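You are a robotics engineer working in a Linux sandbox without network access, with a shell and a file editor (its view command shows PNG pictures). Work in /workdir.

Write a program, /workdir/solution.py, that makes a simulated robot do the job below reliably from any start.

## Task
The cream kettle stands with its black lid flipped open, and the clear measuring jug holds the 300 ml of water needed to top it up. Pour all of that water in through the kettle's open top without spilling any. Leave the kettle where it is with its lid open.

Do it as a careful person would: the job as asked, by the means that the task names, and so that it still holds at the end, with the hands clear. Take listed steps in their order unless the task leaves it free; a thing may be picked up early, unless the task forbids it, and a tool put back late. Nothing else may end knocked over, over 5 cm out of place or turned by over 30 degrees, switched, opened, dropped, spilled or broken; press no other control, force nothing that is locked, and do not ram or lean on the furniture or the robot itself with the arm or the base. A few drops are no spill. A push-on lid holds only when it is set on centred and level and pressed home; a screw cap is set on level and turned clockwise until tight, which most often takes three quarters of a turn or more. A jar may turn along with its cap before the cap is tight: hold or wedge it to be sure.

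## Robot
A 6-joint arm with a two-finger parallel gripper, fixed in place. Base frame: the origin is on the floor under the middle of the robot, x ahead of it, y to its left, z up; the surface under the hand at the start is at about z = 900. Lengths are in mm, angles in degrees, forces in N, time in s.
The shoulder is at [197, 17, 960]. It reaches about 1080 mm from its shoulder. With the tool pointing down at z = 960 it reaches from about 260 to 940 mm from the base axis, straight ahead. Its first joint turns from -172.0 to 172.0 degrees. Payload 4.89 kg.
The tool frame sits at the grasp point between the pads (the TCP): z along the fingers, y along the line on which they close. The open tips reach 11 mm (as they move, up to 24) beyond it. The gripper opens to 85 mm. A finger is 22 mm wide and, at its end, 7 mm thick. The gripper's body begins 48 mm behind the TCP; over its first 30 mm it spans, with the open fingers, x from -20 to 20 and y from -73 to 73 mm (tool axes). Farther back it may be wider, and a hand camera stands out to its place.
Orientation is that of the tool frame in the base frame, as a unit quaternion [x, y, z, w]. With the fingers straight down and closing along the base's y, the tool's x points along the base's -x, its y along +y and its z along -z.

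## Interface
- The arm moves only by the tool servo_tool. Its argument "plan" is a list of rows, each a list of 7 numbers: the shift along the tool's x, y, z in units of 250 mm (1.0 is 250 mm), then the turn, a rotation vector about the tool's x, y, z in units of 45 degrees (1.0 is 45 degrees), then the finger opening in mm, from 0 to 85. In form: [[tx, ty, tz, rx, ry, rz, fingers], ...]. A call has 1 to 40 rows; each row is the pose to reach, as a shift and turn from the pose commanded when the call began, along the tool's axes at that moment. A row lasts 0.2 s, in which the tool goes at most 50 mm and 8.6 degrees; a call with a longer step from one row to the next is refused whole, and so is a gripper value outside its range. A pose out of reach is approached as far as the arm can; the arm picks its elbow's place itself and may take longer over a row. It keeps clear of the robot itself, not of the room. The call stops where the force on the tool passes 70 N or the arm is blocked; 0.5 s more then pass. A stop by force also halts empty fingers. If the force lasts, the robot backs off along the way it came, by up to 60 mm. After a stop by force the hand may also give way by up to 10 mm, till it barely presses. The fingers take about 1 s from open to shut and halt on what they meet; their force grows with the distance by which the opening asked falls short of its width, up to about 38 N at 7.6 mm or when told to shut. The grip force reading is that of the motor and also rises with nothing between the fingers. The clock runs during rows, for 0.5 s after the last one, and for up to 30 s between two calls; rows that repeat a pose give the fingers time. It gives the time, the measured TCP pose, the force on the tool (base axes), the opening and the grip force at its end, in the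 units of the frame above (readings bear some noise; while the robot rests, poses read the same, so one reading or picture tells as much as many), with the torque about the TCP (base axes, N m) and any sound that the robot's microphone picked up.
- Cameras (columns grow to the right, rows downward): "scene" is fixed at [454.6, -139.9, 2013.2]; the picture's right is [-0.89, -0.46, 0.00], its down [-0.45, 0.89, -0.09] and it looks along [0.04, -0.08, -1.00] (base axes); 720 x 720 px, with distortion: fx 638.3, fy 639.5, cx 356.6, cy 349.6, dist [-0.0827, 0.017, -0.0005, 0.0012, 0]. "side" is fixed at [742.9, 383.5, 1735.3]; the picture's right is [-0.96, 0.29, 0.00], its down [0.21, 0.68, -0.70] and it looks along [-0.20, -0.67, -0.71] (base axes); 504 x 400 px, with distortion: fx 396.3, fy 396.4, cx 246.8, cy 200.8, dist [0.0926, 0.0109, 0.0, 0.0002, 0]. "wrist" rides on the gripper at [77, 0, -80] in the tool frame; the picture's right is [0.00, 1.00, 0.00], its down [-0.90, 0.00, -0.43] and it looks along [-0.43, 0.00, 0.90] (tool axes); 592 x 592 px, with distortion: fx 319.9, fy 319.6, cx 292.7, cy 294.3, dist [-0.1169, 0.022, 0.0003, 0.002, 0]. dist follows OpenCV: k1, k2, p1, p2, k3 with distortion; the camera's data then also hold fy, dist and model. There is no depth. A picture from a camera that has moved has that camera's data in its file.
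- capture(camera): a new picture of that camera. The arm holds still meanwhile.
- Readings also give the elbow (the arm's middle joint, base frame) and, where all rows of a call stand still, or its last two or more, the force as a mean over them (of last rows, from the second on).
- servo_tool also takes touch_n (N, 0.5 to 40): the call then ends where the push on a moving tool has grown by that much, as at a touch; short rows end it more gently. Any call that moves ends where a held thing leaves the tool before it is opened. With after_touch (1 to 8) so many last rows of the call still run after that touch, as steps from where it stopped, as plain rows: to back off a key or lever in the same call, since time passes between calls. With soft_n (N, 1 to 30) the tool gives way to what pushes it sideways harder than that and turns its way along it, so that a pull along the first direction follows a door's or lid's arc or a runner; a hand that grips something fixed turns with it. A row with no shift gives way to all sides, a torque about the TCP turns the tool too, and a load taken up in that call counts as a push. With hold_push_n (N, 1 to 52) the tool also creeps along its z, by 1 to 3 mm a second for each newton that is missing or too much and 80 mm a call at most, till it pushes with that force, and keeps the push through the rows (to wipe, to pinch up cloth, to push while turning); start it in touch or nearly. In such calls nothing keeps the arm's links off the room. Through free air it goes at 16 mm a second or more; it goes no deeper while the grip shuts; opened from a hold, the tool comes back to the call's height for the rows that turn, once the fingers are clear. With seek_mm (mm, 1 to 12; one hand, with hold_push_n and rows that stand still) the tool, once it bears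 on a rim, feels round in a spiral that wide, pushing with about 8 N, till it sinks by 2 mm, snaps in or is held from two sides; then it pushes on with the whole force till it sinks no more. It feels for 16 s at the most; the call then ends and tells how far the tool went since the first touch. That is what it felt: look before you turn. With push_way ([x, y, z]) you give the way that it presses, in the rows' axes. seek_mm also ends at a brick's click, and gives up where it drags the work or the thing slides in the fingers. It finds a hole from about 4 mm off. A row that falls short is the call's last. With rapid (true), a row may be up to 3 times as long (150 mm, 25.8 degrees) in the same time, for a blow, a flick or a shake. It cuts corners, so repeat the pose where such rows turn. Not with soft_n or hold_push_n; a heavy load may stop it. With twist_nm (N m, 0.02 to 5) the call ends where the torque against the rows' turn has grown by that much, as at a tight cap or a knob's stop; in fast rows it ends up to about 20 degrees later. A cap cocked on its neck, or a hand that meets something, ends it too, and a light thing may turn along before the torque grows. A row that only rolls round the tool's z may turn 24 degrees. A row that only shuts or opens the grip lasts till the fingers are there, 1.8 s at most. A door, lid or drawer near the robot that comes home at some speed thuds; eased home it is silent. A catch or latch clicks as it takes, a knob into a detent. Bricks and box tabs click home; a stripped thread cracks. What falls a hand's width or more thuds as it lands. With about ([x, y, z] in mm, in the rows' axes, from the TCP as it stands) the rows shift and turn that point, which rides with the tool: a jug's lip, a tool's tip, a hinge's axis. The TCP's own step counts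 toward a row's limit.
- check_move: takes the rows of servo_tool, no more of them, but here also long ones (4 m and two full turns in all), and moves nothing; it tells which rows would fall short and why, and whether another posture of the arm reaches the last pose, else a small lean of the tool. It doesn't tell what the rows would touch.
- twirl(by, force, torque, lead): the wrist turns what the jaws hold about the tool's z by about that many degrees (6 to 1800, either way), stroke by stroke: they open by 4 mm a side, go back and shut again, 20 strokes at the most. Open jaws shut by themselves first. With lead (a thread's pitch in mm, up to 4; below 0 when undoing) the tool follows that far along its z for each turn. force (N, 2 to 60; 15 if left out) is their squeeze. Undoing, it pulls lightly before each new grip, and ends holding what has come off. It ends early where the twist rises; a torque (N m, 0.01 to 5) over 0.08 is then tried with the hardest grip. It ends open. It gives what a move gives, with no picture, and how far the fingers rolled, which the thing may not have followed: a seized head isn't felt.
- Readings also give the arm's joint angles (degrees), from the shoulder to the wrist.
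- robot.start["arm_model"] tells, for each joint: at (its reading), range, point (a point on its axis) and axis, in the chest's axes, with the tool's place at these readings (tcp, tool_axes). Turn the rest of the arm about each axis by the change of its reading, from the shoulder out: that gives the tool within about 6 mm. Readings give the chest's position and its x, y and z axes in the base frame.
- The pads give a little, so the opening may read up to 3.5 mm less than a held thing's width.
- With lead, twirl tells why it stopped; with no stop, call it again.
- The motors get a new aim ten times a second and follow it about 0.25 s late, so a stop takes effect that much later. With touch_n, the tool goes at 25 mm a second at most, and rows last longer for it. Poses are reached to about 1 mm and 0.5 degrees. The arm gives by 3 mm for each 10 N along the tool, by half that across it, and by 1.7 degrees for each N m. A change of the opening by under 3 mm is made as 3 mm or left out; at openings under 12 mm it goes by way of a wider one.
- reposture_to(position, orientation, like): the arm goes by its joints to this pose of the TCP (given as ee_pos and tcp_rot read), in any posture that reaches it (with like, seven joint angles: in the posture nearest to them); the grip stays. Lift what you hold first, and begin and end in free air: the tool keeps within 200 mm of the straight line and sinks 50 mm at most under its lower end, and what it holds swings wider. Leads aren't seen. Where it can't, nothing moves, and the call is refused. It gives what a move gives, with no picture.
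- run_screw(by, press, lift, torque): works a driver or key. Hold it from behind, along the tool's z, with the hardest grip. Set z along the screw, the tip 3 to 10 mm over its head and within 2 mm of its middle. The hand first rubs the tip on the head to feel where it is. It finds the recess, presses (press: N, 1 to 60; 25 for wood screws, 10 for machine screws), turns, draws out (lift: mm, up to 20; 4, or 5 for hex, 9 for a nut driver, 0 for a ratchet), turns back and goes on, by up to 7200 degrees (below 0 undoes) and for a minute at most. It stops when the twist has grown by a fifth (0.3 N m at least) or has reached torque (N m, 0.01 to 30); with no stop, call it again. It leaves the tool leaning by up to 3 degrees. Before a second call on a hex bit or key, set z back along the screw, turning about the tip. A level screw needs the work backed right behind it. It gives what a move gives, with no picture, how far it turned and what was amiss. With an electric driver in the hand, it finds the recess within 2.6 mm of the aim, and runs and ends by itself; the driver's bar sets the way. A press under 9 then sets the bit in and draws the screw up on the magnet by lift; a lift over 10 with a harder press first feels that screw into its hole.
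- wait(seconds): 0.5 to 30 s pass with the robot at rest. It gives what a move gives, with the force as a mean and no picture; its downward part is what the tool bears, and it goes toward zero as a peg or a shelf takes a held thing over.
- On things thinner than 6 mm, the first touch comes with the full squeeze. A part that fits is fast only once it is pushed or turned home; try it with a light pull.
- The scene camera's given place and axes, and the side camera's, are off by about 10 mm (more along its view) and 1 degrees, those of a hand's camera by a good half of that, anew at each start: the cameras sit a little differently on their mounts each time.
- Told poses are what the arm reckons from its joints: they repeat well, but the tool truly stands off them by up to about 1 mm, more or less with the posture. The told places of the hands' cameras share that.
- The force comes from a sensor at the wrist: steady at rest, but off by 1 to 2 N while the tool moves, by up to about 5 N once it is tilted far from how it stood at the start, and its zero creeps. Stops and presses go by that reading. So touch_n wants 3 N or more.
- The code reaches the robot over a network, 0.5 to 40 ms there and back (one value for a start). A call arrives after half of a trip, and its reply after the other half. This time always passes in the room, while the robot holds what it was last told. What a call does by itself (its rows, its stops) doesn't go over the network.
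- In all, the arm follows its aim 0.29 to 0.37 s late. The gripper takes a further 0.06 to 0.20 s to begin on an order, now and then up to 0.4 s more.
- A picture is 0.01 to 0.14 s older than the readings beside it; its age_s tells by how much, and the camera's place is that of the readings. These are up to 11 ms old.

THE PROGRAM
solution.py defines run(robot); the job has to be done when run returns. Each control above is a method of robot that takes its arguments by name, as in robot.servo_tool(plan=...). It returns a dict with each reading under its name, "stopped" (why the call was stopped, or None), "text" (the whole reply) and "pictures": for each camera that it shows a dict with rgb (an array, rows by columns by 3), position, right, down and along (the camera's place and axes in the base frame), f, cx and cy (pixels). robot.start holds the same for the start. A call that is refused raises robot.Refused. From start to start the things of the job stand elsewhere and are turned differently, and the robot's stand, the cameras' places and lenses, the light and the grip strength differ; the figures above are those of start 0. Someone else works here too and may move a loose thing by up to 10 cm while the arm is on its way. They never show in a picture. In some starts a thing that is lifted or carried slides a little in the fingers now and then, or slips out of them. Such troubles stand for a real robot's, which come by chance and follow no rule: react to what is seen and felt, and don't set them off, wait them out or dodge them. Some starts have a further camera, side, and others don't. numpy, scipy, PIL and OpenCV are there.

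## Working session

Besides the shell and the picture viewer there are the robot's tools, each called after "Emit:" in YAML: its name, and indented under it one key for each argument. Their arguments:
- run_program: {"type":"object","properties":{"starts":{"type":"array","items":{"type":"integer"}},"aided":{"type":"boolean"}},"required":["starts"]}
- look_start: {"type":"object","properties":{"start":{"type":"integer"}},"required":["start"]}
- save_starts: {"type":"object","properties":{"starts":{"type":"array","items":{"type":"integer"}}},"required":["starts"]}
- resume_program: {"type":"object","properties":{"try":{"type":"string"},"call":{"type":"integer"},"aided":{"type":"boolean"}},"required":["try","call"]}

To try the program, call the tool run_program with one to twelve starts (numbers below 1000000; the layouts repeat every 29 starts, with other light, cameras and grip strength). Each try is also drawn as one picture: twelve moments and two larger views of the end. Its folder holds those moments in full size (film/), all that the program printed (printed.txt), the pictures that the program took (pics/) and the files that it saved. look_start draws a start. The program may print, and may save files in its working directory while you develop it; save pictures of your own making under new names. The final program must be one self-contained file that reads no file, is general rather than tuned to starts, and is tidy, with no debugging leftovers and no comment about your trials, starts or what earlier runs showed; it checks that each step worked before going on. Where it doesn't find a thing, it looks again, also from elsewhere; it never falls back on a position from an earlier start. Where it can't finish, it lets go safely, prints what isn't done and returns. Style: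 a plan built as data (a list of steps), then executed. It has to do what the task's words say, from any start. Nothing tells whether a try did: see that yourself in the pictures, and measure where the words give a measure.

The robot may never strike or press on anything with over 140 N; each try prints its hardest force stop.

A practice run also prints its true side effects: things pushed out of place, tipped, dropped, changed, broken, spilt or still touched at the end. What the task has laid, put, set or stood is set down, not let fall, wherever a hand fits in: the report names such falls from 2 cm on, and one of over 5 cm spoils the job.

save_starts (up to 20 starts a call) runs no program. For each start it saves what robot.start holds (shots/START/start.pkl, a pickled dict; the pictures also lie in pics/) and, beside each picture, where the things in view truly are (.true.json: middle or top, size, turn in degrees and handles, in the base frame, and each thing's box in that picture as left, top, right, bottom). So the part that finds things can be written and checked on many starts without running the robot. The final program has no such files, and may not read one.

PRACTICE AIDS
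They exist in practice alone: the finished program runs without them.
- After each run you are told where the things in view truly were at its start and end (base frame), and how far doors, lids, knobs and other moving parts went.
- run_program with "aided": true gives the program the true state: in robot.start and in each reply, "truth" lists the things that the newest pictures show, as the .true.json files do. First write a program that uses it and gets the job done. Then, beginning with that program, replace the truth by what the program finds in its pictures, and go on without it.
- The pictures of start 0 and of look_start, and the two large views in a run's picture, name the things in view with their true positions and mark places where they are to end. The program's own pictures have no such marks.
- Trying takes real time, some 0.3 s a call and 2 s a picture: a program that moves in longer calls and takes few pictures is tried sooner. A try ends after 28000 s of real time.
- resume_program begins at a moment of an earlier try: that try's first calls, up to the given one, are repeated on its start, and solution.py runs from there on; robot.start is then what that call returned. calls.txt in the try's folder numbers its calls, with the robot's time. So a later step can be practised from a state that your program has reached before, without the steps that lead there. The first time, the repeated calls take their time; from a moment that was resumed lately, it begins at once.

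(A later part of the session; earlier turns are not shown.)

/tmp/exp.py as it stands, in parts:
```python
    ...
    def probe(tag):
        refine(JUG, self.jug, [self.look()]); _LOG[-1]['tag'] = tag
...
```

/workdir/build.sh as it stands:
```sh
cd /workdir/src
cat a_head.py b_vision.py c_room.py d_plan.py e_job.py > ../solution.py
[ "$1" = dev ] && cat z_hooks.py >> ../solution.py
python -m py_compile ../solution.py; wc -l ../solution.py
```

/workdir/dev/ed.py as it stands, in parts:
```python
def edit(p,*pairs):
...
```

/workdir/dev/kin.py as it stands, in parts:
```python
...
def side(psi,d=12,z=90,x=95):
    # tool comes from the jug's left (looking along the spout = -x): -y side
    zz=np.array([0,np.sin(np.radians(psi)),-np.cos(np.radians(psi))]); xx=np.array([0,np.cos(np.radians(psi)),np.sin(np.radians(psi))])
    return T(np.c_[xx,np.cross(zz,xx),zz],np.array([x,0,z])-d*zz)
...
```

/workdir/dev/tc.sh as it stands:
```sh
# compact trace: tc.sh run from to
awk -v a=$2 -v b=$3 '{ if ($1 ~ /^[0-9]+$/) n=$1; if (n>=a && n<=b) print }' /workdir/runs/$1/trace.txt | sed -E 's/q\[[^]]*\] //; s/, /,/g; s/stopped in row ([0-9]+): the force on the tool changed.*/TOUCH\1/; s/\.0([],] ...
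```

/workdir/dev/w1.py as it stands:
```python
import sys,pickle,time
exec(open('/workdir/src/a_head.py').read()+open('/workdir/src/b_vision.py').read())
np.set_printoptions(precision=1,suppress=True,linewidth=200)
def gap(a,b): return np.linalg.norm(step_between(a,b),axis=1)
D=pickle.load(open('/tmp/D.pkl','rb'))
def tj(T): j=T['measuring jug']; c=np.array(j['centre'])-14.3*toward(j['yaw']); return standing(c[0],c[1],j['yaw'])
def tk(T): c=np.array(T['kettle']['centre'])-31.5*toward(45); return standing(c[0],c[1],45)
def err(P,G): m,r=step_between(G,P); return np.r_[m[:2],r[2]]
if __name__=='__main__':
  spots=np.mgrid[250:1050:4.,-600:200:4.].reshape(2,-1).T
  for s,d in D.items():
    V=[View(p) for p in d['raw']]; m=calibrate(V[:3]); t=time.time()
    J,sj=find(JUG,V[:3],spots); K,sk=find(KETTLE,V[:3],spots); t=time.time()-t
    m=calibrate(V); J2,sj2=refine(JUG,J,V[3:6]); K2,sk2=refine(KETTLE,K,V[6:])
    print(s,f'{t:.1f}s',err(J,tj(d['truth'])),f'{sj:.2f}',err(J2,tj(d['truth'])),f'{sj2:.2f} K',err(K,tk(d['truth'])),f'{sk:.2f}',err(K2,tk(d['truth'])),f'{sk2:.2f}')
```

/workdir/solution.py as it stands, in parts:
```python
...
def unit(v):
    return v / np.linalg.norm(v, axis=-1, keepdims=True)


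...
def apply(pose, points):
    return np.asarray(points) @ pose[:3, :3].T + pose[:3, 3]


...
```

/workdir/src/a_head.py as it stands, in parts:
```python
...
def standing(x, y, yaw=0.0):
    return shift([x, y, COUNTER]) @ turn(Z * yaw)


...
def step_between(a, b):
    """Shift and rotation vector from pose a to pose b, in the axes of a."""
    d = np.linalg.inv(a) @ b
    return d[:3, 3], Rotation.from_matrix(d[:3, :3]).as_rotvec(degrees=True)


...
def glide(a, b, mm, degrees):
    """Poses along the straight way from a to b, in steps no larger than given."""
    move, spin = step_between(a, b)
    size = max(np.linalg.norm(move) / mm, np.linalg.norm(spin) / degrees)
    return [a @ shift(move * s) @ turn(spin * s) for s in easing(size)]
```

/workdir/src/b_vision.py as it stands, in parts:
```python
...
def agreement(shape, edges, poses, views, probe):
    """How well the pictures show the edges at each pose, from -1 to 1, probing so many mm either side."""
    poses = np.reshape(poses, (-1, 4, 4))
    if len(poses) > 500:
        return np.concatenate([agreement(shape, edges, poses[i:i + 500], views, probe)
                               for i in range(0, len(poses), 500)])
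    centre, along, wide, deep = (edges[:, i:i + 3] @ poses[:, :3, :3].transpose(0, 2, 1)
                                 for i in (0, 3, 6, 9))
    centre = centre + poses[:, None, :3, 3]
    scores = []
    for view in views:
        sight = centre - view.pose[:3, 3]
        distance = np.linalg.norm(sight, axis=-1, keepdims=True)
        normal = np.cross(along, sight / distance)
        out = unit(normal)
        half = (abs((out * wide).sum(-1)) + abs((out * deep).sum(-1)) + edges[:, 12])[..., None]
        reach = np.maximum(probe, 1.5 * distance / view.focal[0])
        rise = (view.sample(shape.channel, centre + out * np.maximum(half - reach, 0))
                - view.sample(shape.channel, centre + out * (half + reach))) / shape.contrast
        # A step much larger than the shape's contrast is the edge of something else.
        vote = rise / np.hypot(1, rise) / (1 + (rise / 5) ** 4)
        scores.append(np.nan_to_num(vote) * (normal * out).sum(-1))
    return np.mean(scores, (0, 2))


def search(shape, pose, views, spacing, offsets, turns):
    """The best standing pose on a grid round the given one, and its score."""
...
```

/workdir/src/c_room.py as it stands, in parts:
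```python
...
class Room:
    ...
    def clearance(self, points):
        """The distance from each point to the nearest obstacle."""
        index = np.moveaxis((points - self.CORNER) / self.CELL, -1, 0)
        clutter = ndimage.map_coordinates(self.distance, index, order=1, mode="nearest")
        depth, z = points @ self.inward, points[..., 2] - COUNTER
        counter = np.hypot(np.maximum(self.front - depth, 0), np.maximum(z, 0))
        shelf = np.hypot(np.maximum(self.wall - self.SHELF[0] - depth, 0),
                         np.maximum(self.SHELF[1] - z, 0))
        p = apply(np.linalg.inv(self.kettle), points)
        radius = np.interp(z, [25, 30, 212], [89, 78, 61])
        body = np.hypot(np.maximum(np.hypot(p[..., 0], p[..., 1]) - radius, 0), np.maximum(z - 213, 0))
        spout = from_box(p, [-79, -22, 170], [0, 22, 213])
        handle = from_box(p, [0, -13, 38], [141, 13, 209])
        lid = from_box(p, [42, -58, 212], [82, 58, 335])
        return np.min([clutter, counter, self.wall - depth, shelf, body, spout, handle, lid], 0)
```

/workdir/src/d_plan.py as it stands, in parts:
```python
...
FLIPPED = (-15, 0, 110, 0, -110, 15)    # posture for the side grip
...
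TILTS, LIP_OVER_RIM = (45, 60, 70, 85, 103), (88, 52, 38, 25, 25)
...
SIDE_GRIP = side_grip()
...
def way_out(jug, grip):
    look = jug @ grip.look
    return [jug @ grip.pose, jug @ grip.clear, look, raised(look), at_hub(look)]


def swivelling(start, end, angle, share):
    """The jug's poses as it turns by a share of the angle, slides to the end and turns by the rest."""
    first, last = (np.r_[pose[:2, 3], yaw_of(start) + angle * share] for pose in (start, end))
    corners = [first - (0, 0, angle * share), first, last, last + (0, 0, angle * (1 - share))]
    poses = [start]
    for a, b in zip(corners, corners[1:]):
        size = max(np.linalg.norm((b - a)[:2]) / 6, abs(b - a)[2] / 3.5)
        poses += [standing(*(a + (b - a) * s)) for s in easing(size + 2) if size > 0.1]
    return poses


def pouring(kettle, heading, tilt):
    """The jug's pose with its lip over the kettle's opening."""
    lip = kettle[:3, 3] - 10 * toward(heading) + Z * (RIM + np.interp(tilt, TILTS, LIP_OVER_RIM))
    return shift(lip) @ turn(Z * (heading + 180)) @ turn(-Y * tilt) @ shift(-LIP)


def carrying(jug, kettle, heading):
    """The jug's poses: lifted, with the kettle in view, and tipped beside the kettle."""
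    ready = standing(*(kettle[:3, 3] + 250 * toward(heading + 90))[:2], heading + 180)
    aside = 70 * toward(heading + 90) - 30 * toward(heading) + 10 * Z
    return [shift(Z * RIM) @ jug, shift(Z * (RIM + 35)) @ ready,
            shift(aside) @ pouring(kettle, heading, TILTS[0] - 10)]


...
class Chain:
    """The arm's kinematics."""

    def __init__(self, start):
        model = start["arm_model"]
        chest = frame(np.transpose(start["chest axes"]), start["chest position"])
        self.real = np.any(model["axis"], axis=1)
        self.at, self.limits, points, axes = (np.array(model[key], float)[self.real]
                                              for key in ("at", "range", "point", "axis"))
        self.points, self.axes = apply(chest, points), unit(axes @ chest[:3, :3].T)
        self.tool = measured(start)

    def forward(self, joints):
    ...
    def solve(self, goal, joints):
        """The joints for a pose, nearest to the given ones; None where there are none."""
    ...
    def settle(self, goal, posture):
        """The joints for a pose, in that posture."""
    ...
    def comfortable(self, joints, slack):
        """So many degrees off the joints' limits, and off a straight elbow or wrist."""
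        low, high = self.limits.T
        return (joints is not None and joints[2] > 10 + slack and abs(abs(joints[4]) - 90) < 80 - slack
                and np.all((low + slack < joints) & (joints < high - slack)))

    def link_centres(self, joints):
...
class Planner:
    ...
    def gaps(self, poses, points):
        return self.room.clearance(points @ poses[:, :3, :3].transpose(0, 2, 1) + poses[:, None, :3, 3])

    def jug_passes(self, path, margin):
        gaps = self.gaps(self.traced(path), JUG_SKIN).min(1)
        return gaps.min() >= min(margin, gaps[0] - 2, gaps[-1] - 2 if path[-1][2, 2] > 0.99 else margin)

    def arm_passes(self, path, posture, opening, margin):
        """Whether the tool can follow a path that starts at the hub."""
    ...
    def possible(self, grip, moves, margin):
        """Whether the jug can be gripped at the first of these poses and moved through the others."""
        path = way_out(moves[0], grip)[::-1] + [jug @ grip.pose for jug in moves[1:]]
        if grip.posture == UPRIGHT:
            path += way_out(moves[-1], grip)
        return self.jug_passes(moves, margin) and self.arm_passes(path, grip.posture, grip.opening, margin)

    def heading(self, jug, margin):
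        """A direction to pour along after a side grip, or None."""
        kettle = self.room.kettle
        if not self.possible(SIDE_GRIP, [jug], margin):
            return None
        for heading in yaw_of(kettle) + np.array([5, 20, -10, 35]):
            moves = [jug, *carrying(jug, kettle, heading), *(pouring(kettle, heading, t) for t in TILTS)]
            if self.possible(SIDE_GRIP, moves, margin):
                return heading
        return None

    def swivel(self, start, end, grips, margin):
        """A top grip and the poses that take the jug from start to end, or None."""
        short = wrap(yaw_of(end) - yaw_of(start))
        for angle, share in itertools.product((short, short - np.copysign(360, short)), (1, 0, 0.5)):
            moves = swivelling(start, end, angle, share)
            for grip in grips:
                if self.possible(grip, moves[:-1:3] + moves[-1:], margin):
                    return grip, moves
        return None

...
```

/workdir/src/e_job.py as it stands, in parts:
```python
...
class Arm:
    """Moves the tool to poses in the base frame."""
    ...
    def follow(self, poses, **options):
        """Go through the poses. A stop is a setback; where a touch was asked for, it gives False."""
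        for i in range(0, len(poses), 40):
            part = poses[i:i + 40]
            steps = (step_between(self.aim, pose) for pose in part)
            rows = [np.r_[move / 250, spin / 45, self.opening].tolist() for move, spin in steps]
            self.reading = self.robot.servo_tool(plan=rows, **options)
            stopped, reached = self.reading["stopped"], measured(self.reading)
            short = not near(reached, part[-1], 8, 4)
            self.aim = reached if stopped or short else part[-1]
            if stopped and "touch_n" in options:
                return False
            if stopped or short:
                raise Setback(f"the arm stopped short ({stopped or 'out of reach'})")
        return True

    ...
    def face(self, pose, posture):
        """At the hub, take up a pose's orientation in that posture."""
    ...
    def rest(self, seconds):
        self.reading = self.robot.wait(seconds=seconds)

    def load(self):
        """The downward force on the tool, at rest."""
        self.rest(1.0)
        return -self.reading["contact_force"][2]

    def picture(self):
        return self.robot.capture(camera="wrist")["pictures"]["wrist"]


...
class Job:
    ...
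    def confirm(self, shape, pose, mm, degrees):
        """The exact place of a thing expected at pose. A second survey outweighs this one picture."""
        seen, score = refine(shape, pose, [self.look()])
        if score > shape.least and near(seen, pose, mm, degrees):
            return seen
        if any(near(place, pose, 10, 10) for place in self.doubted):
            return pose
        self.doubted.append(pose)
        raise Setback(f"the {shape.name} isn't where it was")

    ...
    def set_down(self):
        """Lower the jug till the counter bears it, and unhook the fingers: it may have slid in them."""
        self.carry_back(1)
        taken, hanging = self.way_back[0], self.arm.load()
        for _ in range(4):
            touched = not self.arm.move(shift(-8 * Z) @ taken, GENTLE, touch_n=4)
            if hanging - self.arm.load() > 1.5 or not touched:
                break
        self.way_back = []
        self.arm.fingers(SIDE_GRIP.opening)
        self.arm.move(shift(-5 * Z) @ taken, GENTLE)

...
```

```bash
cd /workdir && sh dev/tc.sh 016_start130 50 64; grep -E "^  (5[5-9]|6[0-4]) " runs/016_start130/trace.txt | cut -c1-200; python - <<'E'
import pickle,glob
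s=pickle.load(open(sorted(glob.glob('shots/*/start.pkl'))[0],'rb'))
print(s['arm_model'])
E
sed -n 15,24p runs/016_start130/calls.txt | cut -c1-300; grep -n "^ *39" runs/016_start130/calls.txt | cut -c1-600
```

```text
  50 servo19 t155.3 p[541.1,95.2,1248] F[-0.2,0,-0.2] M[-0.01,-0.03,0.03] w85.1 jug [533,36,972] y-116.0 t0 intool [-82.4 -42.9 286.8] 
  52 servo40 t164.0 p[502.1,34.4,1248.6] F[0.4,0.1,-0.6] M[-0.01,0.01,0] w85.1 jug [533,36,972] y-116.0 t0 intool [ 75.2 -64.8 259.3] 
  53 servo7 t166.1 p[499.7,31.4,1248.3] F[0.6,0.2,-0.4] M[-0.04,0.08,0.01] w85.1 jug [533,36,972] y-116.0 t0 intool [ 76.9 -60.4 258.8] 
  fit haze 2 score 0.36 moved [-0.6 -1.  -0. ] err [-3.  -0.2 -0.5]
  found jug 0.36 [540.4  51.6] -116 err [-3.  -0.2 -0.5]
  found kettle 0.55 [ 731.  -236.6] 44 err [-0.  1. -1.]
STEP swivel the jug's handle within reach
STEP take the jug by its handle
  55 servo2 t168.7 p[499.7,31.4,1248.2] F[0.5,0,-0.3] M[-0.01,0.07,0.01] w85.1 jug [533,36,972] y-116.0 t0 intool [ 76.9 -60.4 258.7] 
  56 servo6 t170.6 p[429.5,59.8,1299.2] F[1.3,-0.2,-0.7] M[0.03,0.16,0.01] w24.0 jug [533,36,972] y-116.0 t0 intool [  34.9 -115.   318.3] 
  57 repos0 t175.4 p[429.7,59.9,1300.6] F[-1.1,0.5,1.2] M[0.02,0.01,0.04] w24.0 jug [533,36,972] y-116.0 t0 intool [-247.2   55.1  229.1] 
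  58 servo9 t177.9 p[429,1.1,1149.3] F[-1.6,0.1,1.2] M[0.05,-0.01,0.12] w24.0 jug [533,36,972] y-116.0 t0 intool [-120.7    2.2  142.2] 
  59 servo21 t182.8 p[429.1,1.5,1027.2] F[-1.2,0,1.1] M[0.05,0,0.12] w24.0 jug [533,36,972] y-116.0 t0 intool [-9.9  2.9 91. ] 
  fit haze 1 score 0.31 moved [ 1.3  1.8 -2.5] err [-1.6  1.6 -3. ]
  61 servo15 t186.6 p[423.7,6.7,1002.1] F[-2.4,0.3,1.7] M[0.11,0.13,0.18] w24.0 jug [533,36,972] y-116.0 t0 intool [-21.9   1.6  85.7] 
  62 wait0 t188.2 p[423.7,6.7,1002.2] F[-2.1,0.1,1.5] M[0.1,0.09,0.18] w24.0 jug [533,36,972] y-116.0 t0 intool [-22.1   1.6  85.7] 
  63 servo12 t192.2 p[483.6,-26.7,1002] F[-2.5,0.1,0.7] M[0.05,0.02,0.22] w24.0 jug [533,36,972] y-116.0 t0 intool [-22.    1.2  17.1] 
  64 servo5 t194.0 p[483.5,-26.7,1002] F[-2.7,0.3,0.8] M[0.06,0.04,0.2] w16.8 jug [533,36,972] y-116.0 t0 intool [-22.    1.1  17.2] 
  55 servo2 t168.7 p[499.7, 31.4, 1248.2] F[0.5, 0.0, -0.3] M[-0.01, 0.07, 0.01] w85.1 q[-18. -14.  89.  83.  83. -42.] jug [533.0, 36.0, 972.0] y-116.0 t0 intool [ 76.9 -60.4 258.7] 
  56 servo6 t170.6 p[429.5, 59.8, 1299.2] F[1.3, -0.2, -0.7] M[0.03, 0.16, 0.01] w24.0 q[-16. -21.  86.  73.  83. -41.] jug [533.0, 36.0, 972.0] y-116.0 t0 intool [  34.9 -115.   318.3] 
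  57 repos0 t175.4 p[429.7, 59.9, 1300.6] F[-1.1, 0.5, 1.2] M[0.02, 0.01, 0.04] w24.0 q[   8.  -18.   89.  -48. -121.   16.] jug [533.0, 36.0, 972.0] y-116.0 t0 intool [-247.2   55.1  229.1] 
  58 servo9 t177.9 p[429.0, 1.1, 1149.3] F[-1.6, 0.1, 1.2] M[0.05, -0.01, 0.12] w24.0 q[ -12.  -28.  117.  -27. -103.    6.] jug [533.0, 36.0, 972.0] y-116.0 t0 intool [-120.7    2.2  142.2] 
  59 servo21 t182.8 p[429.1, 1.5, 1027.2] F[-1.2, 0.0, 1.1] M[0.05, 0.0, 0.12] w24.0 q[ -12.  -25.  134.   -7. -103.    6.] jug [533.0, 36.0, 972.0] y-116.0 t0 intool [-9.9  2.9 91. ] 
  61 servo15 t186.6 p[423.7, 6.7, 1002.1] F[-2.4, 0.3, 1.7] M[0.11, 0.13, 0.18] w24.0 q[  -4.  -22.  152.   40. -115.    0.] jug [533.0, 36.0, 972.0] y-116.0 t0 intool [-21.9   1.6  85.7] 
  62 wait0 t188.2 p[423.7, 6.7, 1002.2] F[-2.1, 0.1, 1.5] M[0.1, 0.09, 0.18] w24.0 q[  -4.  -22.  152.   40. -115.    0.] jug [533.0, 36.0, 972.0] y-116.0 t0 intool [-22.1   1.6  85.7] 
  63 servo12 t192.2 p[483.6, -26.7, 1002.0] F[-2.5, 0.1, 0.7] M[0.05, 0.02, 0.22] w24.0 q[ -12.  -13.  147.   44. -106.    0.] jug [533.0, 36.0, 972.0] y-116.0 t0 intool [-22.    1.2  17.1] 
  64 servo5 t194.0 p[483.5, -26.7, 1002.0] F[-2.7, 0.3, 0.8] M[0.06, 0.04, 0.2] w16.8 q[ -12.  -13.  147.   44. -106.    0.] jug [533.0, 36.0, 972.0] y-116.0 t0 intool [-22.    1.1  17.2] 
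{'at': [-82.74, -11.61, 0.0, 64.79, 53.29, 89.95, -82.72], 'range': [[-170.0, 170.0], [-95.0, 112.0], [0.0, 0.0], [2.0, 164.0], [-66.0, 273.0], [-170.0, 170.0], [-175.0, 175.0]], 'point': [[60.0, 0.0, 0.0], [196.9, 17.4, 0.0], [196.9, 17.4, 0.0], [56.1, 85.7, 416.3], [95.8, -225.6, 651.2], [221.8, -209.5, 651.2], [234.5, -308.9, 551.4]], 'axis': [[0.0, 0.0, 1.0], [0.992, 0.1264, 0.0], [0.0, 0.0, 0.0], [0.992, 0.1264, 0.0], [-0.992, -0.1264, 0.0], [-0.1264, 0.992, -0.002], [0.0011, -0.0018, -1.0]], 'slides': [False, False, False, False, False, False, False], 'tcp': [234.7, -309.1, 409.4], 'tool_axes': [[-1.0, 0.0004, -0.0011], [0.0004, 1.0, -0.0018], [0.0011, -0.0018, -1.0]]}
15 40.9 s servo_tool
16 44.0 s reposture_to
17 46.5 s servo_tool
18 49.5 s servo_tool
19 49.6 s capture
20 51.6 s servo_tool
21 53.1 s wait
22 57.5 s servo_tool
23 59.8 s servo_tool
24 68.5 s servo_tool
39:39 120.9 s servo_tool
```

```bash
cd /workdir && python - <<'E'
import re,glob,numpy as np
rows=[]
for f in sorted(glob.glob('runs/01[3-6]*/trace.txt')):
    L=open(f).read().split('\n')
    for i,l in enumerate(L):
        m=re.search(r' p\[([^\]]*)\].* q\[([^\]]*)\]',l)
        if m:
            q=np.array(m.group(2).split(),float); p=eval(m.group(1))
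            if q[2]>138: rows.append((q[2],f.split('/')[1],l.split()[0],p,q, 'EXC' in L[i+1]))
for r in sorted(rows,key=lambda r:-r[0])[:40]: print(r)
E
```

```text
(np.float64(153.0), '016_start124', '96', (437.4, 0.8, 997.8), array([  -9.,  -21.,  153.,   42., -108.,   -1.]), False)
(np.float64(152.0), '016_start124', '58', (434.0, 2.8, 1003.3), array([  -8.,  -23.,  152.,   39., -108.,    0.]), False)
(np.float64(152.0), '016_start124', '59', (434.0, 2.8, 1003.3), array([  -8.,  -23.,  152.,   39., -108.,    0.]), False)
(np.float64(152.0), '016_start124', '95', (437.4, 0.8, 997.8), array([  -9.,  -21.,  152.,   42., -108.,   -0.]), False)
(np.float64(152.0), '016_start130', '61', (423.7, 6.7, 1002.1), array([  -4.,  -22.,  152.,   40., -115.,    0.]), False)
(np.float64(152.0), '016_start130', '62', (423.7, 6.7, 1002.2), array([  -4.,  -22.,  152.,   40., -115.,    0.]), False)
(np.float64(152.0), '016_start130', '98', (423.3, 6.5, 997.2), array([  -4.,  -21.,  152.,   42., -115.,   -1.]), False)
(np.float64(152.0), '016_start130', '99', (423.3, 6.5, 997.2), array([  -4.,  -21.,  152.,   42., -115.,   -1.]), False)
(np.float64(150.0), '016_start129', '79', (490.7, -68.0, 999.0), array([-29., -16., 150.,  44., -86.,  -0.]), False)
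(np.float64(149.0), '016_start129', '37', (489.8, -68.7, 1003.0), array([-29., -17., 149.,  42., -87.,  -0.]), False)
(np.float64(149.0), '016_start129', '38', (489.8, -68.7, 1003.1), array([-29., -17., 149.,  42., -87.,  -0.]), False)
(np.float64(149.0), '016_start129', '78', (490.7, -68.0, 999.0), array([-29., -16., 149.,  43., -86.,   0.]), False)
(np.float64(149.0), '016_start130', '39', (427.4, 0.1, 1008.1), array([ -12.,  -28.,  149.,   26., -104.,    1.]), True)
(np.float64(147.0), '016_start124', '20', (405.6, -29.7, 1015.7), array([-25., -37., 147.,   7., -94.,   1.]), True)
(np.float64(147.0), '016_start130', '63', (483.6, -26.7, 1002.0), array([ -12.,  -13.,  147.,   44., -106.,    0.]), False)
(np.float64(147.0), '016_start130', '64', (483.5, -26.7, 1002.0), array([ -12.,  -13.,  147.,   44., -106.,    0.]), False)
(np.float64(146.0), '016_start124', '60', (496.1, -27.8, 1002.9), array([ -15.,  -12.,  146.,   43., -102.,    0.]), False)
(np.float64(146.0), '016_start124', '61', (496.1, -27.7, 1002.9), array([ -15.,  -12.,  146.,   43., -102.,    0.]), False)
(np.float64(146.0), '016_start124', '93', (502.0, -31.0, 998.6), array([ -15.,  -10.,  146.,   46., -102.,   -0.]), False)
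(np.float64(146.0), '016_start124', '94', (502.0, -31.0, 998.7), array([ -15.,  -10.,  146.,   46., -102.,   -0.]), False)
(np.float64(146.0), '016_start130', '65', (489.7, -29.6, 1002.2), array([ -13.,  -12.,  146.,   44., -106.,    0.]), False)
(np.float64(146.0), '016_start130', '66', (490.1, -30.2, 1002.5), array([ -13.,  -12.,  146.,   44., -106.,    1.]), False)
(np.float64(146.0), '016_start130', '91', (490.2, -30.2, 1006.6), array([ -13.,  -13.,  146.,   43., -106.,    0.]), False)
(np.float64(146.0), '016_start130', '92', (490.2, -30.3, 1006.7), array([ -13.,  -13.,  146.,   43., -106.,    0.]), False)
(np.float64(146.0), '016_start130', '93', (490.3, -30.3, 1005.7), array([ -13.,  -13.,  146.,   43., -106.,    1.]), False)
(np.float64(146.0), '016_start130', '94', (490.2, -30.2, 1005.9), array([ -13.,  -13.,  146.,   43., -105.,    0.]), False)
(np.float64(146.0), '016_start130', '95', (490.1, -30.2, 1005.7), array([ -13.,  -13.,  146.,   43., -105.,    0.]), False)
(np.float64(146.0), '016_start130', '96', (489.9, -30.3, 997.0), array([ -13.,  -11.,  146.,   46., -106.,   -1.]), False)
(np.float64(146.0), '016_start130', '97', (489.9, -30.3, 997.1), array([ -13.,  -11.,  146.,   46., -106.,   -1.]), False)
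(np.float64(145.0), '016_start124', '62', (501.6, -30.3, 1003.1), array([ -15.,  -11.,  145.,   44., -102.,    0.]), False)
(np.float64(145.0), '016_start124', '63', (501.6, -30.3, 1003.5), array([ -15.,  -12.,  145.,   44., -102.,    1.]), False)
(np.float64(145.0), '016_start124', '88', (501.9, -30.8, 1010.6), array([ -15.,  -13.,  145.,   41., -101.,    0.]), False)
(np.float64(145.0), '016_start124', '89', (501.9, -30.8, 1010.4), array([ -15.,  -13.,  145.,   41., -101.,    0.]), False)
(np.float64(145.0), '016_start124', '90', (501.9, -30.9, 1009.6), array([ -16.,  -13.,  145.,   41., -101.,    1.]), False)
(np.float64(145.0), '016_start124', '91', (501.9, -31.0, 1009.8), array([ -16.,  -13.,  145.,   42., -101.,    0.]), False)
(np.float64(145.0), '016_start124', '92', (501.9, -31.0, 1009.8), array([ -16.,  -13.,  145.,   42., -101.,    0.]), False)
(np.float64(145.0), '016_start125', '94', (519.2, -21.5, 998.8), array([-16.,  -9., 145.,  45., -97.,  -1.]), False)
(np.float64(145.0), '016_start125', '95', (519.2, -21.5, 998.8), array([-16.,  -9., 145.,  45., -97.,  -1.]), False)
(np.float64(144.0), '016_start125', '59', (518.5, -21.8, 1003.3), array([-16., -10., 144.,  44., -97.,  -0.]), False)
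(np.float64(144.0), '016_start125', '60', (518.5, -21.8, 1003.2), array([-16., -10., 144.,  44., -97.,  -0.]), False)
```

```bash
cd /workdir && cat src/a_head.py src/b_vision.py src/c_room.py src/d_plan.py src/e_job.py > solution.py && cat >> solution.py <<'E'


def run(robot):
    import pickle
    arm = Arm(robot)
    out = []
    for yaw in (-160, -135, -116, -90):
        jug0 = standing(600, 0, yaw)
        arm.face(jug0 @ SIDE_GRIP.look, FLIPPED)
        for x, y in itertools.product(range(440, 641, 25), (-120, -40, 40, 120)):
            jug = standing(x, y, yaw)
            path = way_out(jug, SIDE_GRIP)[::-1][1:]
            rows = [np.r_[m / 250, s / 45, 24].tolist() for m, s in (step_between(arm.aim, p) for p in path)]
            r = robot.check_move(plan=rows)
            joints, js = arm.chain.settle(arm.aim, FLIPPED), []
            for a, b in zip([arm.aim] + path, path):
                for p in glide(a, b, 35, 12):
                    joints = None if joints is None else arm.chain.solve(p, joints)
                js.append(joints)
            out.append((yaw, x, y, js, {k: v for k, v in r.items() if k != 'pictures'}))
    pickle.dump(out, open('probe.pkl', 'wb'))
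    print(out[0][-1]); print(out[40][-1])
E
```

```text
(no output)
```

Emit:
run_program:
  starts: [130]
  aided: true

```text
start 130: the program ran to its end; ended at 26 s after 152 calls; force stops 0; side effects: none; picture: runs/017_start130/film.png
truly, at the start (base frame, mm): measuring jug middle [529.0, -4.0, 972.0], turned 142.0 degrees; kettle middle [754.0, -215.0, 1014.0], turned 45.0 degrees; mug middle [442.0, -145.0, 947.0], turned -115.0 degrees; mug middle [350.0, -237.0, 947.0], turned -140.0 degrees; kettle lid middle [769.0, -199.0, 1172.0], turned to 82.0 degrees (shut 0.0, open 82.0)
truly, at the end (base frame, mm): measuring jug middle [529.0, -4.0, 972.0], turned 142.0 degrees; kettle middle [754.0, -215.0, 1014.0], turned 45.0 degrees; mug middle [442.0, -145.0, 947.0], turned -115.0 degrees; kettle lid middle [769.0, -199.0, 1172.0], turned to 82.0 degrees (shut 0.0, open 82.0)
truly, parts that move: kettle lid turns from 0 (shut) to 82 (open) degrees: 82 at the start, 82 to 82 on the way, 82 at the end
{'stopped': None, 'text': "would fall short: row 1, 2, 3, 4 (row 1: the arm would meet the robot's body; short by 215.0 mm and 0.0 degrees; another posture of the arm reaches the last pose)", 'would fall short': "row 1, 2, 3, 4 (row 1: the arm would meet the robot's body; short by 215.0 mm and 0.0 degrees; another posture of the arm reaches the last pose)", 'truth': [{'name': 'measuring jug', 'centre': [529.0, -4.0, 972.0], 'size': [173.0, 120.0, 145.0], 'yaw': 142.0, 'tilt': 0, 'foot_top_z': [900.0, 1045.0], 'handles': [[465.0, 45.0, 980.0]]}, {'name': 'kettle', 'centre': [754.0, -215.0, 1014.0], 'size': [219.0, 156.0, 196.0], 'yaw': 45.0, 'tilt': 0, 'foot_top_z': [916.0, 1112.0], 'handles': [[820.0, -149.0, 1029.0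]]}, {'name': 'mug', 'centre': [442.0, -145.0, 947.0], 'size': [116.0, 78.0, 95.0], 'yaw': -115.0, 'tilt': 0, 'foot_top_z': [900.0, 995.0], 'handles': [[419.0, -194.0, 955.0]]}, {'name': 'kettle lid', 'centre': [769.0, -199.0, 1172.0], 'handles': [[784.0, -184.0, 1192.0]], 'moves': 'turns', 'axis': [-0.71, 0.71, 0.0], 'pivot': [775.0, -194.0, 1115.0], 'now': 82.0, 'shut_open': [0.0, 82.0]}]}
{'stopped': None, 'text': "would fall short: row 1, 2, 3, 4 (row 1: the arm can't take that pose from this posture; short by 7.0 mm and 0.0 degrees; no clear posture reaches the last pose from here; it does with the tool turned by [-7.0, -8.0, -11.0] degrees about the base axes)", 'would fall short': "row 1, 2, 3, 4 (row 1: the arm can't take that pose from this posture; short by 7.0 mm and 0.0 degrees; no clear posture reaches the last pose from here; it does with the tool turned by [-7.0, -8.0, -11.0] degrees about the base axes)", 'truth': [{'name': 'measuring jug', 'centre': [529.0, -4.0, 972.0], 'size': [173.0, 120.0, 145.0], 'yaw': 142.0, 'tilt': 0, 'foot_top_z': [900.0, 1045.0], 'handles': [[465.0, 45.0, 980.0]]}, {'name': 'kettle', 'centre': [754.0, -215.0, 1014.0], 'size': [219.0, 156.0, 196.0], 'yaw': 45.0, 'tilt': 0, 'foot_top_z': [916.0, 1112.0], 'handles': [[820.0, -149.0, 1029.0]]}, {'name': 'mug', 'centre': [442.0, -145.0, 947.0], 'size': [116.0, 78.0, 95.0], 'yaw': -115.0, 'tilt': 0, 'foot_top_z': [900.0, 995.0], 'handles': [[419.0, -194.0, 955.0]]}, {'name': 'kettle lid', 'centre': [769.0, -199.0, 1172.0], 'handles': [[784.0, -184.0, 1192.0]], 'moves': 'turns', 'axis': [-0.71, 0.71, 0.0], 'pivot': [775.0, -194.0, 1115.0], 'now': 82.0, 'shut_open': [0.0, 82.0]}]}
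```

```bash
cd /workdir && python - <<'E'
import pickle,numpy as np,re
np.set_printoptions(precision=0,suppress=True,linewidth=200)
out=pickle.load(open('runs/017_start130/probe.pkl','rb'))
for yaw,x,y,js,r in out:
    t=r['text']
    t=re.sub(r'would fall short: ','',t)
    t=re.sub(r'; (another|no clear).*','',t)
    j=js[2]
    if j is not None and j[2]>135 and x<=565:
        print(yaw,x,y,j[:5],t[:75].replace("the arm would meet the robot's body","BODY").replace("the arm can't take that pose from this posture","POSTURE"))
E
```

```text
-160 440 -120 [   5.  -12.  146.   44. -165.] row 1, 2, 3, 4 (row 1: BODY; short by 215.0 
-160 440 -40 [  25.   38.  142.  -90. -175.] row 1, 2, 3, 4 (row 1: BODY; short by 137.0 
-160 465 -120 [   5.   -8.  143.   45. -165.] row 1, 2, 3, 4 (row 1: BODY; short by 206.0 
-160 465 -40 [  23.   38.  140.  -93. -177.] row 1, 2, 3, 4 (row 1: BODY; short by 142.0 
-160 490 -120 [   4.   -4.  140.   46. -164.] row 1, 2, 3, 4 (row 1: BODY; short by 200.0 
-160 490 -40 [  21.   38.  137.  -95. -179.] row 1, 2, 3, 4 (row 1: BODY; short by 143.0 
-160 515 -120 [   4.   -1.  137.   46. -164.] row 1, 2, 3, 4 (row 1: BODY; short by 196.0 
-135 440 -40 [  -9.  -44.  158.   25. -125.] row 3, 4 (row 3: BODY; short by 16.0 mm and 
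-135 440 40 [  30.  -16.  149.   43. -165.] every row is in reach
-135 440 120 [  46.   38.  142.  -91. -179.] row 3, 4 (row 3: BODY; short by 22.0 mm and 
-135 465 -40 [  -7.  -34.  156.   32. -128.] row 3, 4 (row 3: BODY; short by 12.0 mm and 
-135 465 40 [  26.  -13.  147.   44. -161.] every row is in reach
-135 465 120 [  43.   -0.  136.   47. -178.] row 3, 4 (row 3: BODY; short by 18.0 mm and 
-135 490 -120 [-56. -51. 160.  18. -79.] row 3, 4 (row 3: BODY; short by 16.0 mm and 
-135 490 -40 [  -5.  -27.  154.   37. -129.] row 3, 4 (row 3: BODY; short by 6.0 mm and 6
-135 490 40 [  23.  -11.  145.   45. -158.] every row is in reach
-135 515 -120 [-40. -34. 156.  33. -95.] row 3, 4 (row 3: BODY; short by 11.0 mm and 
-135 515 -40 [  -5.  -21.  151.   41. -130.] every row is in reach
-135 515 40 [  20.   -8.  143.   45. -155.] every row is in reach
-135 540 -120 [ -32.  -24.  153.   39. -102.] row 3 (row 3: BODY; short by 3.0 mm and 3.0 
-135 540 -40 [  -4.  -15.  148.   43. -131.] every row is in reach
-135 540 40 [  18.   -5.  141.   46. -153.] every row is in reach
-135 565 -120 [ -28.  -17.  149.   42. -107.] every row is in reach
-135 565 -40 [  -3.  -11.  145.   45. -132.] every row is in reach
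-135 565 40 [  17.   -2.  138.   46. -152.] every row is in reach
-116 440 120 [  28.  -26.  154.   38. -144.] row 4 (row 4: BODY; short by 76.0 mm and 2.0
-116 465 120 [  23.  -23.  152.   39. -139.] row 4 (row 4: BODY; short by 68.0 mm and 0.0
-116 490 40 [-33. -56. 160.  14. -83.] row 3, 4 (row 3: BODY; short by 17.0 mm and 
-116 490 120 [  20.  -20.  151.   41. -135.] every row is in reach
-116 515 -120 [-104.  -55.  160.   16.  -12.] row 3, 4 (row 3: BODY; short by 14.0 mm and 
-116 515 40 [-21. -38. 157.  29. -95.] row 3, 4 (row 3: BODY; short by 13.0 mm and 
-116 515 120 [  17.  -17.  149.   42. -133.] every row is in reach
-116 540 -120 [-80. -36. 157.  31. -36.] row 3, 4 (row 3: BODY; short by 9.0 mm and 9
-116 540 -40 [-58. -43. 158.  25. -58.] row 3, 4 (row 3: BODY; short by 13.0 mm and 
-116 540 40 [ -16.  -28.  155.   36. -100.] row 3 (row 3: BODY; short by 7.0 mm and 7.0 
-116 540 120 [  15.  -13.  147.   44. -130.] every row is in reach
-116 565 -120 [-67. -26. 153.  38. -49.] row 3 (row 3: BODY; short by 4.0 mm and 3.0 
-116 565 -40 [-45. -30. 155.  35. -71.] row 3 (row 3: BODY; short by 8.0 mm and 8.0 
-116 565 40 [ -13.  -21.  152.   40. -103.] every row is in reach
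-116 565 120 [  13.  -10.  144.   45. -129.] every row is in reach
-90 465 -120 [-105.   40.  153.  -77.  -15.] row 1, 2, 3, 4 (row 1: joint 4 at its end (1 is at the shoulder); short by 
-90 465 -40 [-117.   60.  167.  -43.  -27.] row 1, 2, 3, 4 (row 1: joint 4 at its end (1 is at the shoulder); short by 
-90 490 -120 [-98.  40. 151. -80.  -8.] row 1, 2, 3, 4 (row 1: joint 4 at its end (1 is at the shoulder); short by 
-90 490 -40 [-103.   52.  164.  -55.  -13.] row 1, 2, 3, 4 (row 1: joint 4 at its end (1 is at the shoulder); short by 
-90 515 -120 [-91.  38. 148. -79.  -1.] row 1, 4 (row 1: joint 4 at its end (1 is at the shoulder); short by 190.0 
-90 515 -40 [-91.  46. 160. -64.  -1.] row 3, 4 (row 3: BODY; short by 3.0 mm and 3
-90 515 40 [-93.  81. 171. -19.  -3.] row 3, 4 (row 3: BODY; short by 16.0 mm and 
-90 515 120 [-81. -68. 160.   2.  -9.] row 3, 4 (row 3: BODY; short by 15.0 mm and 
-90 540 -120 [-84.  -6. 142.  46.  -6.] every row is in reach
-90 540 -40 [-81. -19. 150.  42.  -9.] every row is in reach
-90 540 40 [-73. -33. 156.  33. -17.] row 3 (row 3: BODY; short by 6.0 mm and 6.0 
-90 540 120 [-49. -37. 157.  30. -41.] row 3, 4 (row 3: BODY; short by 10.0 mm and 
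-90 565 -120 [-78.  -4. 139.  46. -12.] every row is in reach
-90 565 -40 [-73. -14. 147.  44. -17.] every row is in reach
-90 565 40 [-62. -24. 153.  39. -28.] every row is in reach
-90 565 120 [-39. -26. 154.  38. -51.] row 3 (row 3: BODY; short by 4.0 mm and 4.0 
```

```bash
cd /workdir && cat dev/ed.py dev/x1.py; ls -la /tmp/D.pkl; nproc
```

```text
def edit(p,*pairs):
    p='/workdir/src/'+p; s=open(p).read()
    for a,b in pairs:
        if isinstance(a,tuple):
            i=s.index(a[0]); j=s.index(a[1],i); s=s[:i]+b+s[j:]
        else:
            assert s.count(a)==1,(s.count(a),a); s=s.replace(a,b)
    open(p,'w').write(s)
exec(open('w1.py').read().split("if __name__")[0]); exec(open('../src/c_room.py').read()); exec(open('../src/d_plan.py').read())
rng=np.random.default_rng(int(sys.argv[1]))
for s,d in D.items():
    V=[View(p) for p in d['raw'][:6]]; calibrate(V); J0=tj(d['truth']); K=tk(d['truth'])
    R=Room(V); R.furnished(K,J0); P=Planner(Chain(pickle.load(open(f'../shots/{s}/start.pkl','rb'))),R); out=[]
    for i in range(int(sys.argv[2])):
        J=J0
        while i:
            J=standing(*(J0[:3,3]+toward(rng.uniform(0,360))*rng.uniform(40,100))[:2],yaw_of(J0))
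            if P.gaps(J[None],JUG_SKIN).min()>8 and J[:3,3]@R.inward>R.front+55: break
        t=time.time(); r=P.heading(J,10); txt='direct'
        if r is None:
            for nm,grips,margin in (('H',HANDLE_GRIPS, 10), ('R',RIM_GRIPS, 10), ('A',HANDLE_GRIPS + RIM_GRIPS, 3)):
                e=P.staging(J,grips,margin)
                if e: break
            txt=f'{nm}{[g is e[0] for g in grips].index(True)}:{gap(J,e[1][-1])[0]:.0f}mm/{yaw_of(e[1][-1]):.0f}' if e else f'FAIL{(J-K)[:3,3]@K[:3,:2]}{yaw_of(J):.0f}'
        out.append(f'{txt}({time.time()-t:.0f}s)')
    print(s,*out,flush=True)
-rw-r--r-- 1 agent agent 101063137 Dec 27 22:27 /tmp/D.pkl
2
```

```bash
cd /workdir/dev && python - <<'E'
from ed import edit
edit('d_plan.py',
('''        self.points, self.axes = apply(chest, points), unit(axes @ chest[:3, :3].T)
''','''        self.limits[2, 1] = min(self.limits[2, 1], self.FOLDED)
        self.points, self.axes = apply(chest, points), unit(axes @ chest[:3, :3].T)
'''),
('''    """The arm's kinematics."""
''','''    """The arm's kinematics."""

    FOLDED = 154            # with the elbow bent further, the arm meets the robot's body
'''))
E
cd /workdir && sh build.sh && python - <<'E'
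import pickle,numpy as np,re,sys
sys.dont_write_bytecode=True
from solution import *
np.set_printoptions(precision=0,suppress=True,linewidth=200)
out=pickle.load(open('runs/017_start130/probe.pkl','rb'))
import glob
ch=Chain(pickle.load(open('shots/14/start.pkl','rb')))
for yaw,x,y,js,r in out:
    ok=all(ch.comfortable(j,3.5) for j in js); reach='every row' in r['text']
    if ok!=reach: print(ok,reach,yaw,x,y,js[2],js[3],r['text'][:100])
E
cd dev; (timeout 560 python x1.py 1 3 > /tmp/x1a.txt &) ; timeout 560 python x1.py 2 3 > /tmp/x1b.txt; paste /tmp/x1a.txt /tmp/x1b.txt
```

```text
929 ../solution.py
True False -160 440 -120 [   5.  -12.  146.   44. -165.   -0.] [ -16.  -15.  148.   43. -144.   -0.] would fall short: row 1, 2, 3, 4 (row 1: the arm would meet the robot's body; short by 215.0 mm and 
False True -160 440 120 [  47.   42.  119. -109. -153.  180.] [  37.   40.  128. -102. -163.  180.] every row is in reach
True False -160 465 -120 [   5.   -8.  143.   45. -165.   -0.] [ -14.  -10.  145.   45. -146.   -0.] would fall short: row 1, 2, 3, 4 (row 1: the arm would meet the robot's body; short by 206.0 mm and 
False True -160 465 120 [  45.   43.  117. -110. -155.  180.] [  34.   41.  125. -104. -166.  180.] every row is in reach
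True False -160 490 -120 [   4.   -4.  140.   46. -164.   -0.] [ -13.   -6.  141.   46. -147.   -0.] would fall short: row 1, 2, 3, 4 (row 1: the arm would meet the robot's body; short by 200.0 mm and 
False True -160 490 120 [  42.   43.  115. -111. -158.  180.] [  32.   41.  123. -106. -168.  180.] every row is in reach
True False -160 515 -120 [   4.   -1.  137.   46. -164.   -0.] [ -11.   -2.  138.   46. -149.   -0.] would fall short: row 1, 2, 3, 4 (row 1: the arm would meet the robot's body; short by 196.0 mm and 
False True -160 515 120 [  40.   44.  113. -113. -160.  180.] [  30.   42.  120. -108. -170.  180.] every row is in reach
True False -160 540 -120 [   4.    2.  134.   46. -164.   -0.] [ -10.    2.  134.   46. -150.   -0.] would fall short: row 1, 2, 3, 4 (row 1: the arm would meet the robot's body; short by 195.0 mm and 
True False -160 565 -120 [   3.    5.  130.   46. -163.   -0.] [ -10.    5.  130.   46. -150.   -0.] would fall short: row 1, 2, 3, 4 (row 1: the arm would meet the robot's body; short by 196.0 mm and 
True False -160 590 -120 [   3.    8.  127.   45. -163.   -0.] [  -9.    8.  127.   45. -151.   -0.] would fall short: row 1, 2, 3, 4 (row 1: the arm would meet the robot's body; short by 201.0 mm and 
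True False -160 615 -120 [   3.   11.  123.   45. -163.   -0.] [  -8.   11.  123.   44. -152.   -0.] would fall short: row 1, 2, 3, 4 (row 1: the arm would meet the robot's body; short by 207.0 mm and 
True False -160 640 -120 [   3.   14.  120.   44. -163.   -0.] [  -8.   14.  119.   43. -152.   -0.] would fall short: row 1, 2, 3, 4 (row 1: the arm would meet the robot's body; short by 218.0 mm and 
False True -135 440 40 [  30.  -16.  149.   43. -165.   -0.] [   6.  -20.  151.   41. -140.   -0.] every row is in reach
False True -135 515 -40 [  -5.  -21.  151.   41. -130.   -0.] [ -19.  -15.  148.   43. -116.   -0.] every row is in reach
False True -135 540 120 [  33.    5.  131.   46. -168.   -0.] [  20.    4.  132.   46. -155.   -0.] every row is in reach
False True -116 490 120 [  20.  -20.  151.   41. -135.   -0.] [   3.  -16.  148.   43. -119.   -0.] every row is in reach
False True -116 565 40 [ -13.  -21.  152.   40. -103.   -0.] [-18.  -9. 144.  45. -98.  -0.] every row is in reach
False True -116 590 -40 [-38. -21. 151.  40. -78.   0.] [-34.  -6. 142.  46. -82.   0.] every row is in reach
False True -90 540 -120 [-84.  -6. 142.  46.  -6.   0.] [-68.   2. 134.  46. -22.   0.] every row is in reach
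False True -90 540 -40 [-81. -19. 150.  42.  -9.   1.] [-60.  -6. 141.  46. -30.   0.] every row is in reach
False True -90 565 -120 [-78.  -4. 139.  46. -12.   0.] [-63.   5. 131.  46. -27.   0.] every row is in reach
False True -90 565 40 [-62. -24. 153.  39. -28.   0.] [-43.  -7. 142.  46. -47.   0.] every row is in reach
0 H1:85mm/-115(0s) H0:134mm/-115(0s) H0:42mm/-115(0s)	0 H1:85mm/-115(0s) H0:42mm/-115(0s) H1:124mm/-115(1s)
11 H0:42mm/-115(0s) R0:90mm/-115(2s) H0:67mm/-115(0s)	11 H0:42mm/-115(0s) H0:108mm/-115(0s) H0:0mm/-115(0s)
13 H0:95mm/-115(0s) A0:95mm/-115(3s) A0:95mm/-115(2s)	13 H0:95mm/-115(1s) A0:67mm/-115(2s) H0:134mm/-115(0s)
15 H0:379mm/-115(1s) H0:313mm/-115(1s) H0:323mm/-115(1s)	15 H0:379mm/-115(1s) A4:391mm/-115(10s) H0:376mm/-115(1s)
2 H0:108mm/-115(0s) H0:67mm/-115(0s) H0:30mm/-115(0s)	2 H0:108mm/-115(0s) H0:108mm/-115(0s) H0:67mm/-115(0s)
20 H1:85mm/-115(0s) H1:108mm/-115(1s) H1:150mm/-115(1s)	20 H1:85mm/-115(0s) A1:0mm/-115(3s) R2:175mm/-115(2s)
22 H1:162mm/-115(1s) H1:85mm/-115(0s) H1:85mm/-115(0s)	22 H1:162mm/-115(1s) R1:228mm/-115(4s) H1:124mm/-115(0s)
25 H0:0mm/-115(0s) H0:30mm/-115(0s) H0:60mm/-115(0s)	25 H0:0mm/-115(0s) H0:67mm/-115(0s) H0:30mm/-115(0s)
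26 H0:30mm/-115(0s) R3:67mm/-115(2s) H0:0mm/-115(0s)	26 H0:30mm/-115(0s) H0:95mm/-115(1s) H0:0mm/-115(0s)
27 A1:67mm/-115(2s) R1:162mm/-115(2s) H1:120mm/-115(0s)	27 A1:67mm/-115(2s) H1:30mm/-115(0s) A3:108mm/-115(2s)
5 H0:85mm/-115(0s) H0:30mm/-115(0s) H0:30mm/-115(0s)	5 H0:85mm/-115(0s) R3:67mm/-115(2s) H0:30mm/-115(0s)
6 H0:67mm/-115(0s) H0:67mm/-115(0s) R0:108mm/-115(3s)	6 H0:67mm/-115(0s) R0:127mm/-115(2s) R2:134mm/-115(2s)
```

```bash
cd /workdir && sh build.sh && awk '{ if (length($0)>100) print FILENAME": "FNR": "length($0) }' solution.py; python -m pyflakes solution.py 2>&1 | head; python - <<'E'
import re,ast
s=open('/workdir/solution.py').read()
t=ast.parse(s)
names=set()
for n in ast.walk(t):
    if isinstance(n,(ast.FunctionDef,ast.ClassDef)): names.add(n.name)
    if isinstance(n,ast.Name) and isinstance(n.ctx,ast.Store): names.add(n.id)
    if isinstance(n,ast.Attribute) and isinstance(n.ctx,ast.Store): names.add(n.attr)
print([n for n in names if len(re.findall(r'\b'+n+r'\b',s))<2])
E
rm -rf __pycache__
```

```text
929 ../solution.py
solution.py: 230: 106
solution.py: 354: 103
solution.py: 417: 103
solution.py: 504: 103
solution.py: 524: 104
solution.py: 528: 104
solution.py: 544: 102
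solution.py: 548: 107
solution.py: 556: 105
solution.py: 564: 101
solution.py: 604: 101
solution.py: 724: 102
solution.py: 861: 104
python3.13: No module named pyflakes
[]
```

```bash
cd /workdir/dev && python - <<'E'
from ed import edit
edit('b_vision.py',
('"""How well the pictures show the edges at each pose, from -1 to 1, probing so many mm either side."""',
 '"""How well the edges show at each pose, from -1 to 1, probed so many mm to either side."""'))
edit('c_room.py',
('''        body = np.hypot(np.maximum(np.hypot(p[..., 0], p[..., 1]) - radius, 0), np.maximum(z - 213, 0))
''','''        beside = np.maximum(np.hypot(p[..., 0], p[..., 1]) - radius, 0)
        body = np.hypot(beside, np.maximum(z - 213, 0))
'''))
edit('d_plan.py',
('"""The jug\'s poses as it turns by a share of the angle, slides to the end and turns by the rest."""',
 '"""The jug\'s poses as it turns by a share of the angle, slides, and turns by the rest."""'),
('''        return (joints is not None and joints[2] > 10 + slack and abs(abs(joints[4]) - 90) < 80 - slack
                and np.all((low + slack < joints) & (joints < high - slack)))
''','''        return (joints is not None and np.all((low + slack < joints) & (joints < high - slack))
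                and joints[2] > 10 + slack and abs(abs(joints[4]) - 90) < 80 - slack)
'''),
('''        return self.room.clearance(points @ poses[:, :3, :3].transpose(0, 2, 1) + poses[:, None, :3, 3])
''','''        return self.room.clearance(np.array([apply(pose, points) for pose in poses]))
'''),
('''        return gaps.min() >= min(margin, gaps[0] - 2, gaps[-1] - 2 if path[-1][2, 2] > 0.99 else margin)
''','''        ends = gaps[[0, -1] if path[-1][2, 2] > 0.99 else [0]]
        return gaps.min() >= min(margin, ends.min() - 2)
'''),
('''    def jug_passes(self, path, margin):
''','''    def jug_passes(self, path, margin):
        """Whether the jug keeps the margin, or as much room as it has where it stands upright."""
'''),
('"""Whether the jug can be gripped at the first of these poses and moved through the others."""',
 '"""Whether the jug can be gripped at the first pose and moved through the others."""'),
('''        return self.jug_passes(moves, margin) and self.arm_passes(path, grip.posture, grip.opening, margin)
''','''        return (self.jug_passes(moves, margin)
                and self.arm_passes(path, grip.posture, grip.opening, margin))
'''),
('''            moves = [jug, *carrying(jug, kettle, heading), *(pouring(kettle, heading, t) for t in TILTS)]
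            if self.possible(SIDE_GRIP, moves, margin):
''','''            tipping = [pouring(kettle, heading, tilt) for tilt in TILTS]
            if self.possible(SIDE_GRIP, [jug, *carrying(jug, kettle, heading), *tipping], margin):
'''),
('''        for angle, share in itertools.product((short, short - np.copysign(360, short)), (1, 0, 0.5)):
''','''        long = short - np.copysign(360, short)
        for angle, share in itertools.product((short, long), (1, 0, 0.5)):
'''))
edit('e_job.py',
('''        """Go through the poses. A stop is a setback; where a touch was asked for, it gives False."""''',
 '''        """Go through the poses. A stop is a setback, but a touch that was asked for gives False."""'''),
('''        """The exact place of a thing expected at pose. A second survey outweighs this one picture."""''',
 '''        """The exact place of a thing expected at pose. A second survey outweighs this picture."""'''),
('''        """Lower the jug till the counter bears it, and unhook the fingers: it may have slid in them."""''',
 '''        """Lower the jug till the counter bears it, and unhook the fingers from its handle."""'''))
E
cd /workdir && sh build.sh && awk '{ if (length($0)>100) print FILENAME": "FNR": "length($0) }' solution.py; cd dev; timeout 500 python x1.py 1 2; rm -rf /workdir/__pycache__
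```

```text
934 ../solution.py
0 H1:85mm/-115(0s) H0:134mm/-115(0s)
11 H0:42mm/-115(0s) H0:30mm/-115(0s)
13 H0:95mm/-115(0s) R3:108mm/-115(2s)
15 H0:379mm/-115(1s) H0:402mm/-115(1s)
2 H0:108mm/-115(0s) H0:30mm/-115(0s)
20 H1:85mm/-115(0s) H1:60mm/-115(0s)
22 H1:162mm/-115(1s) H1:67mm/-115(0s)
25 H0:0mm/-115(0s) H0:30mm/-115(0s)
26 H0:30mm/-115(0s) H0:90mm/-115(0s)
27 A1:67mm/-115(2s) H1:85mm/-115(0s)
5 H0:85mm/-115(0s) H0:90mm/-115(0s)
6 H0:67mm/-115(0s) H0:95mm/-115(0s)
```

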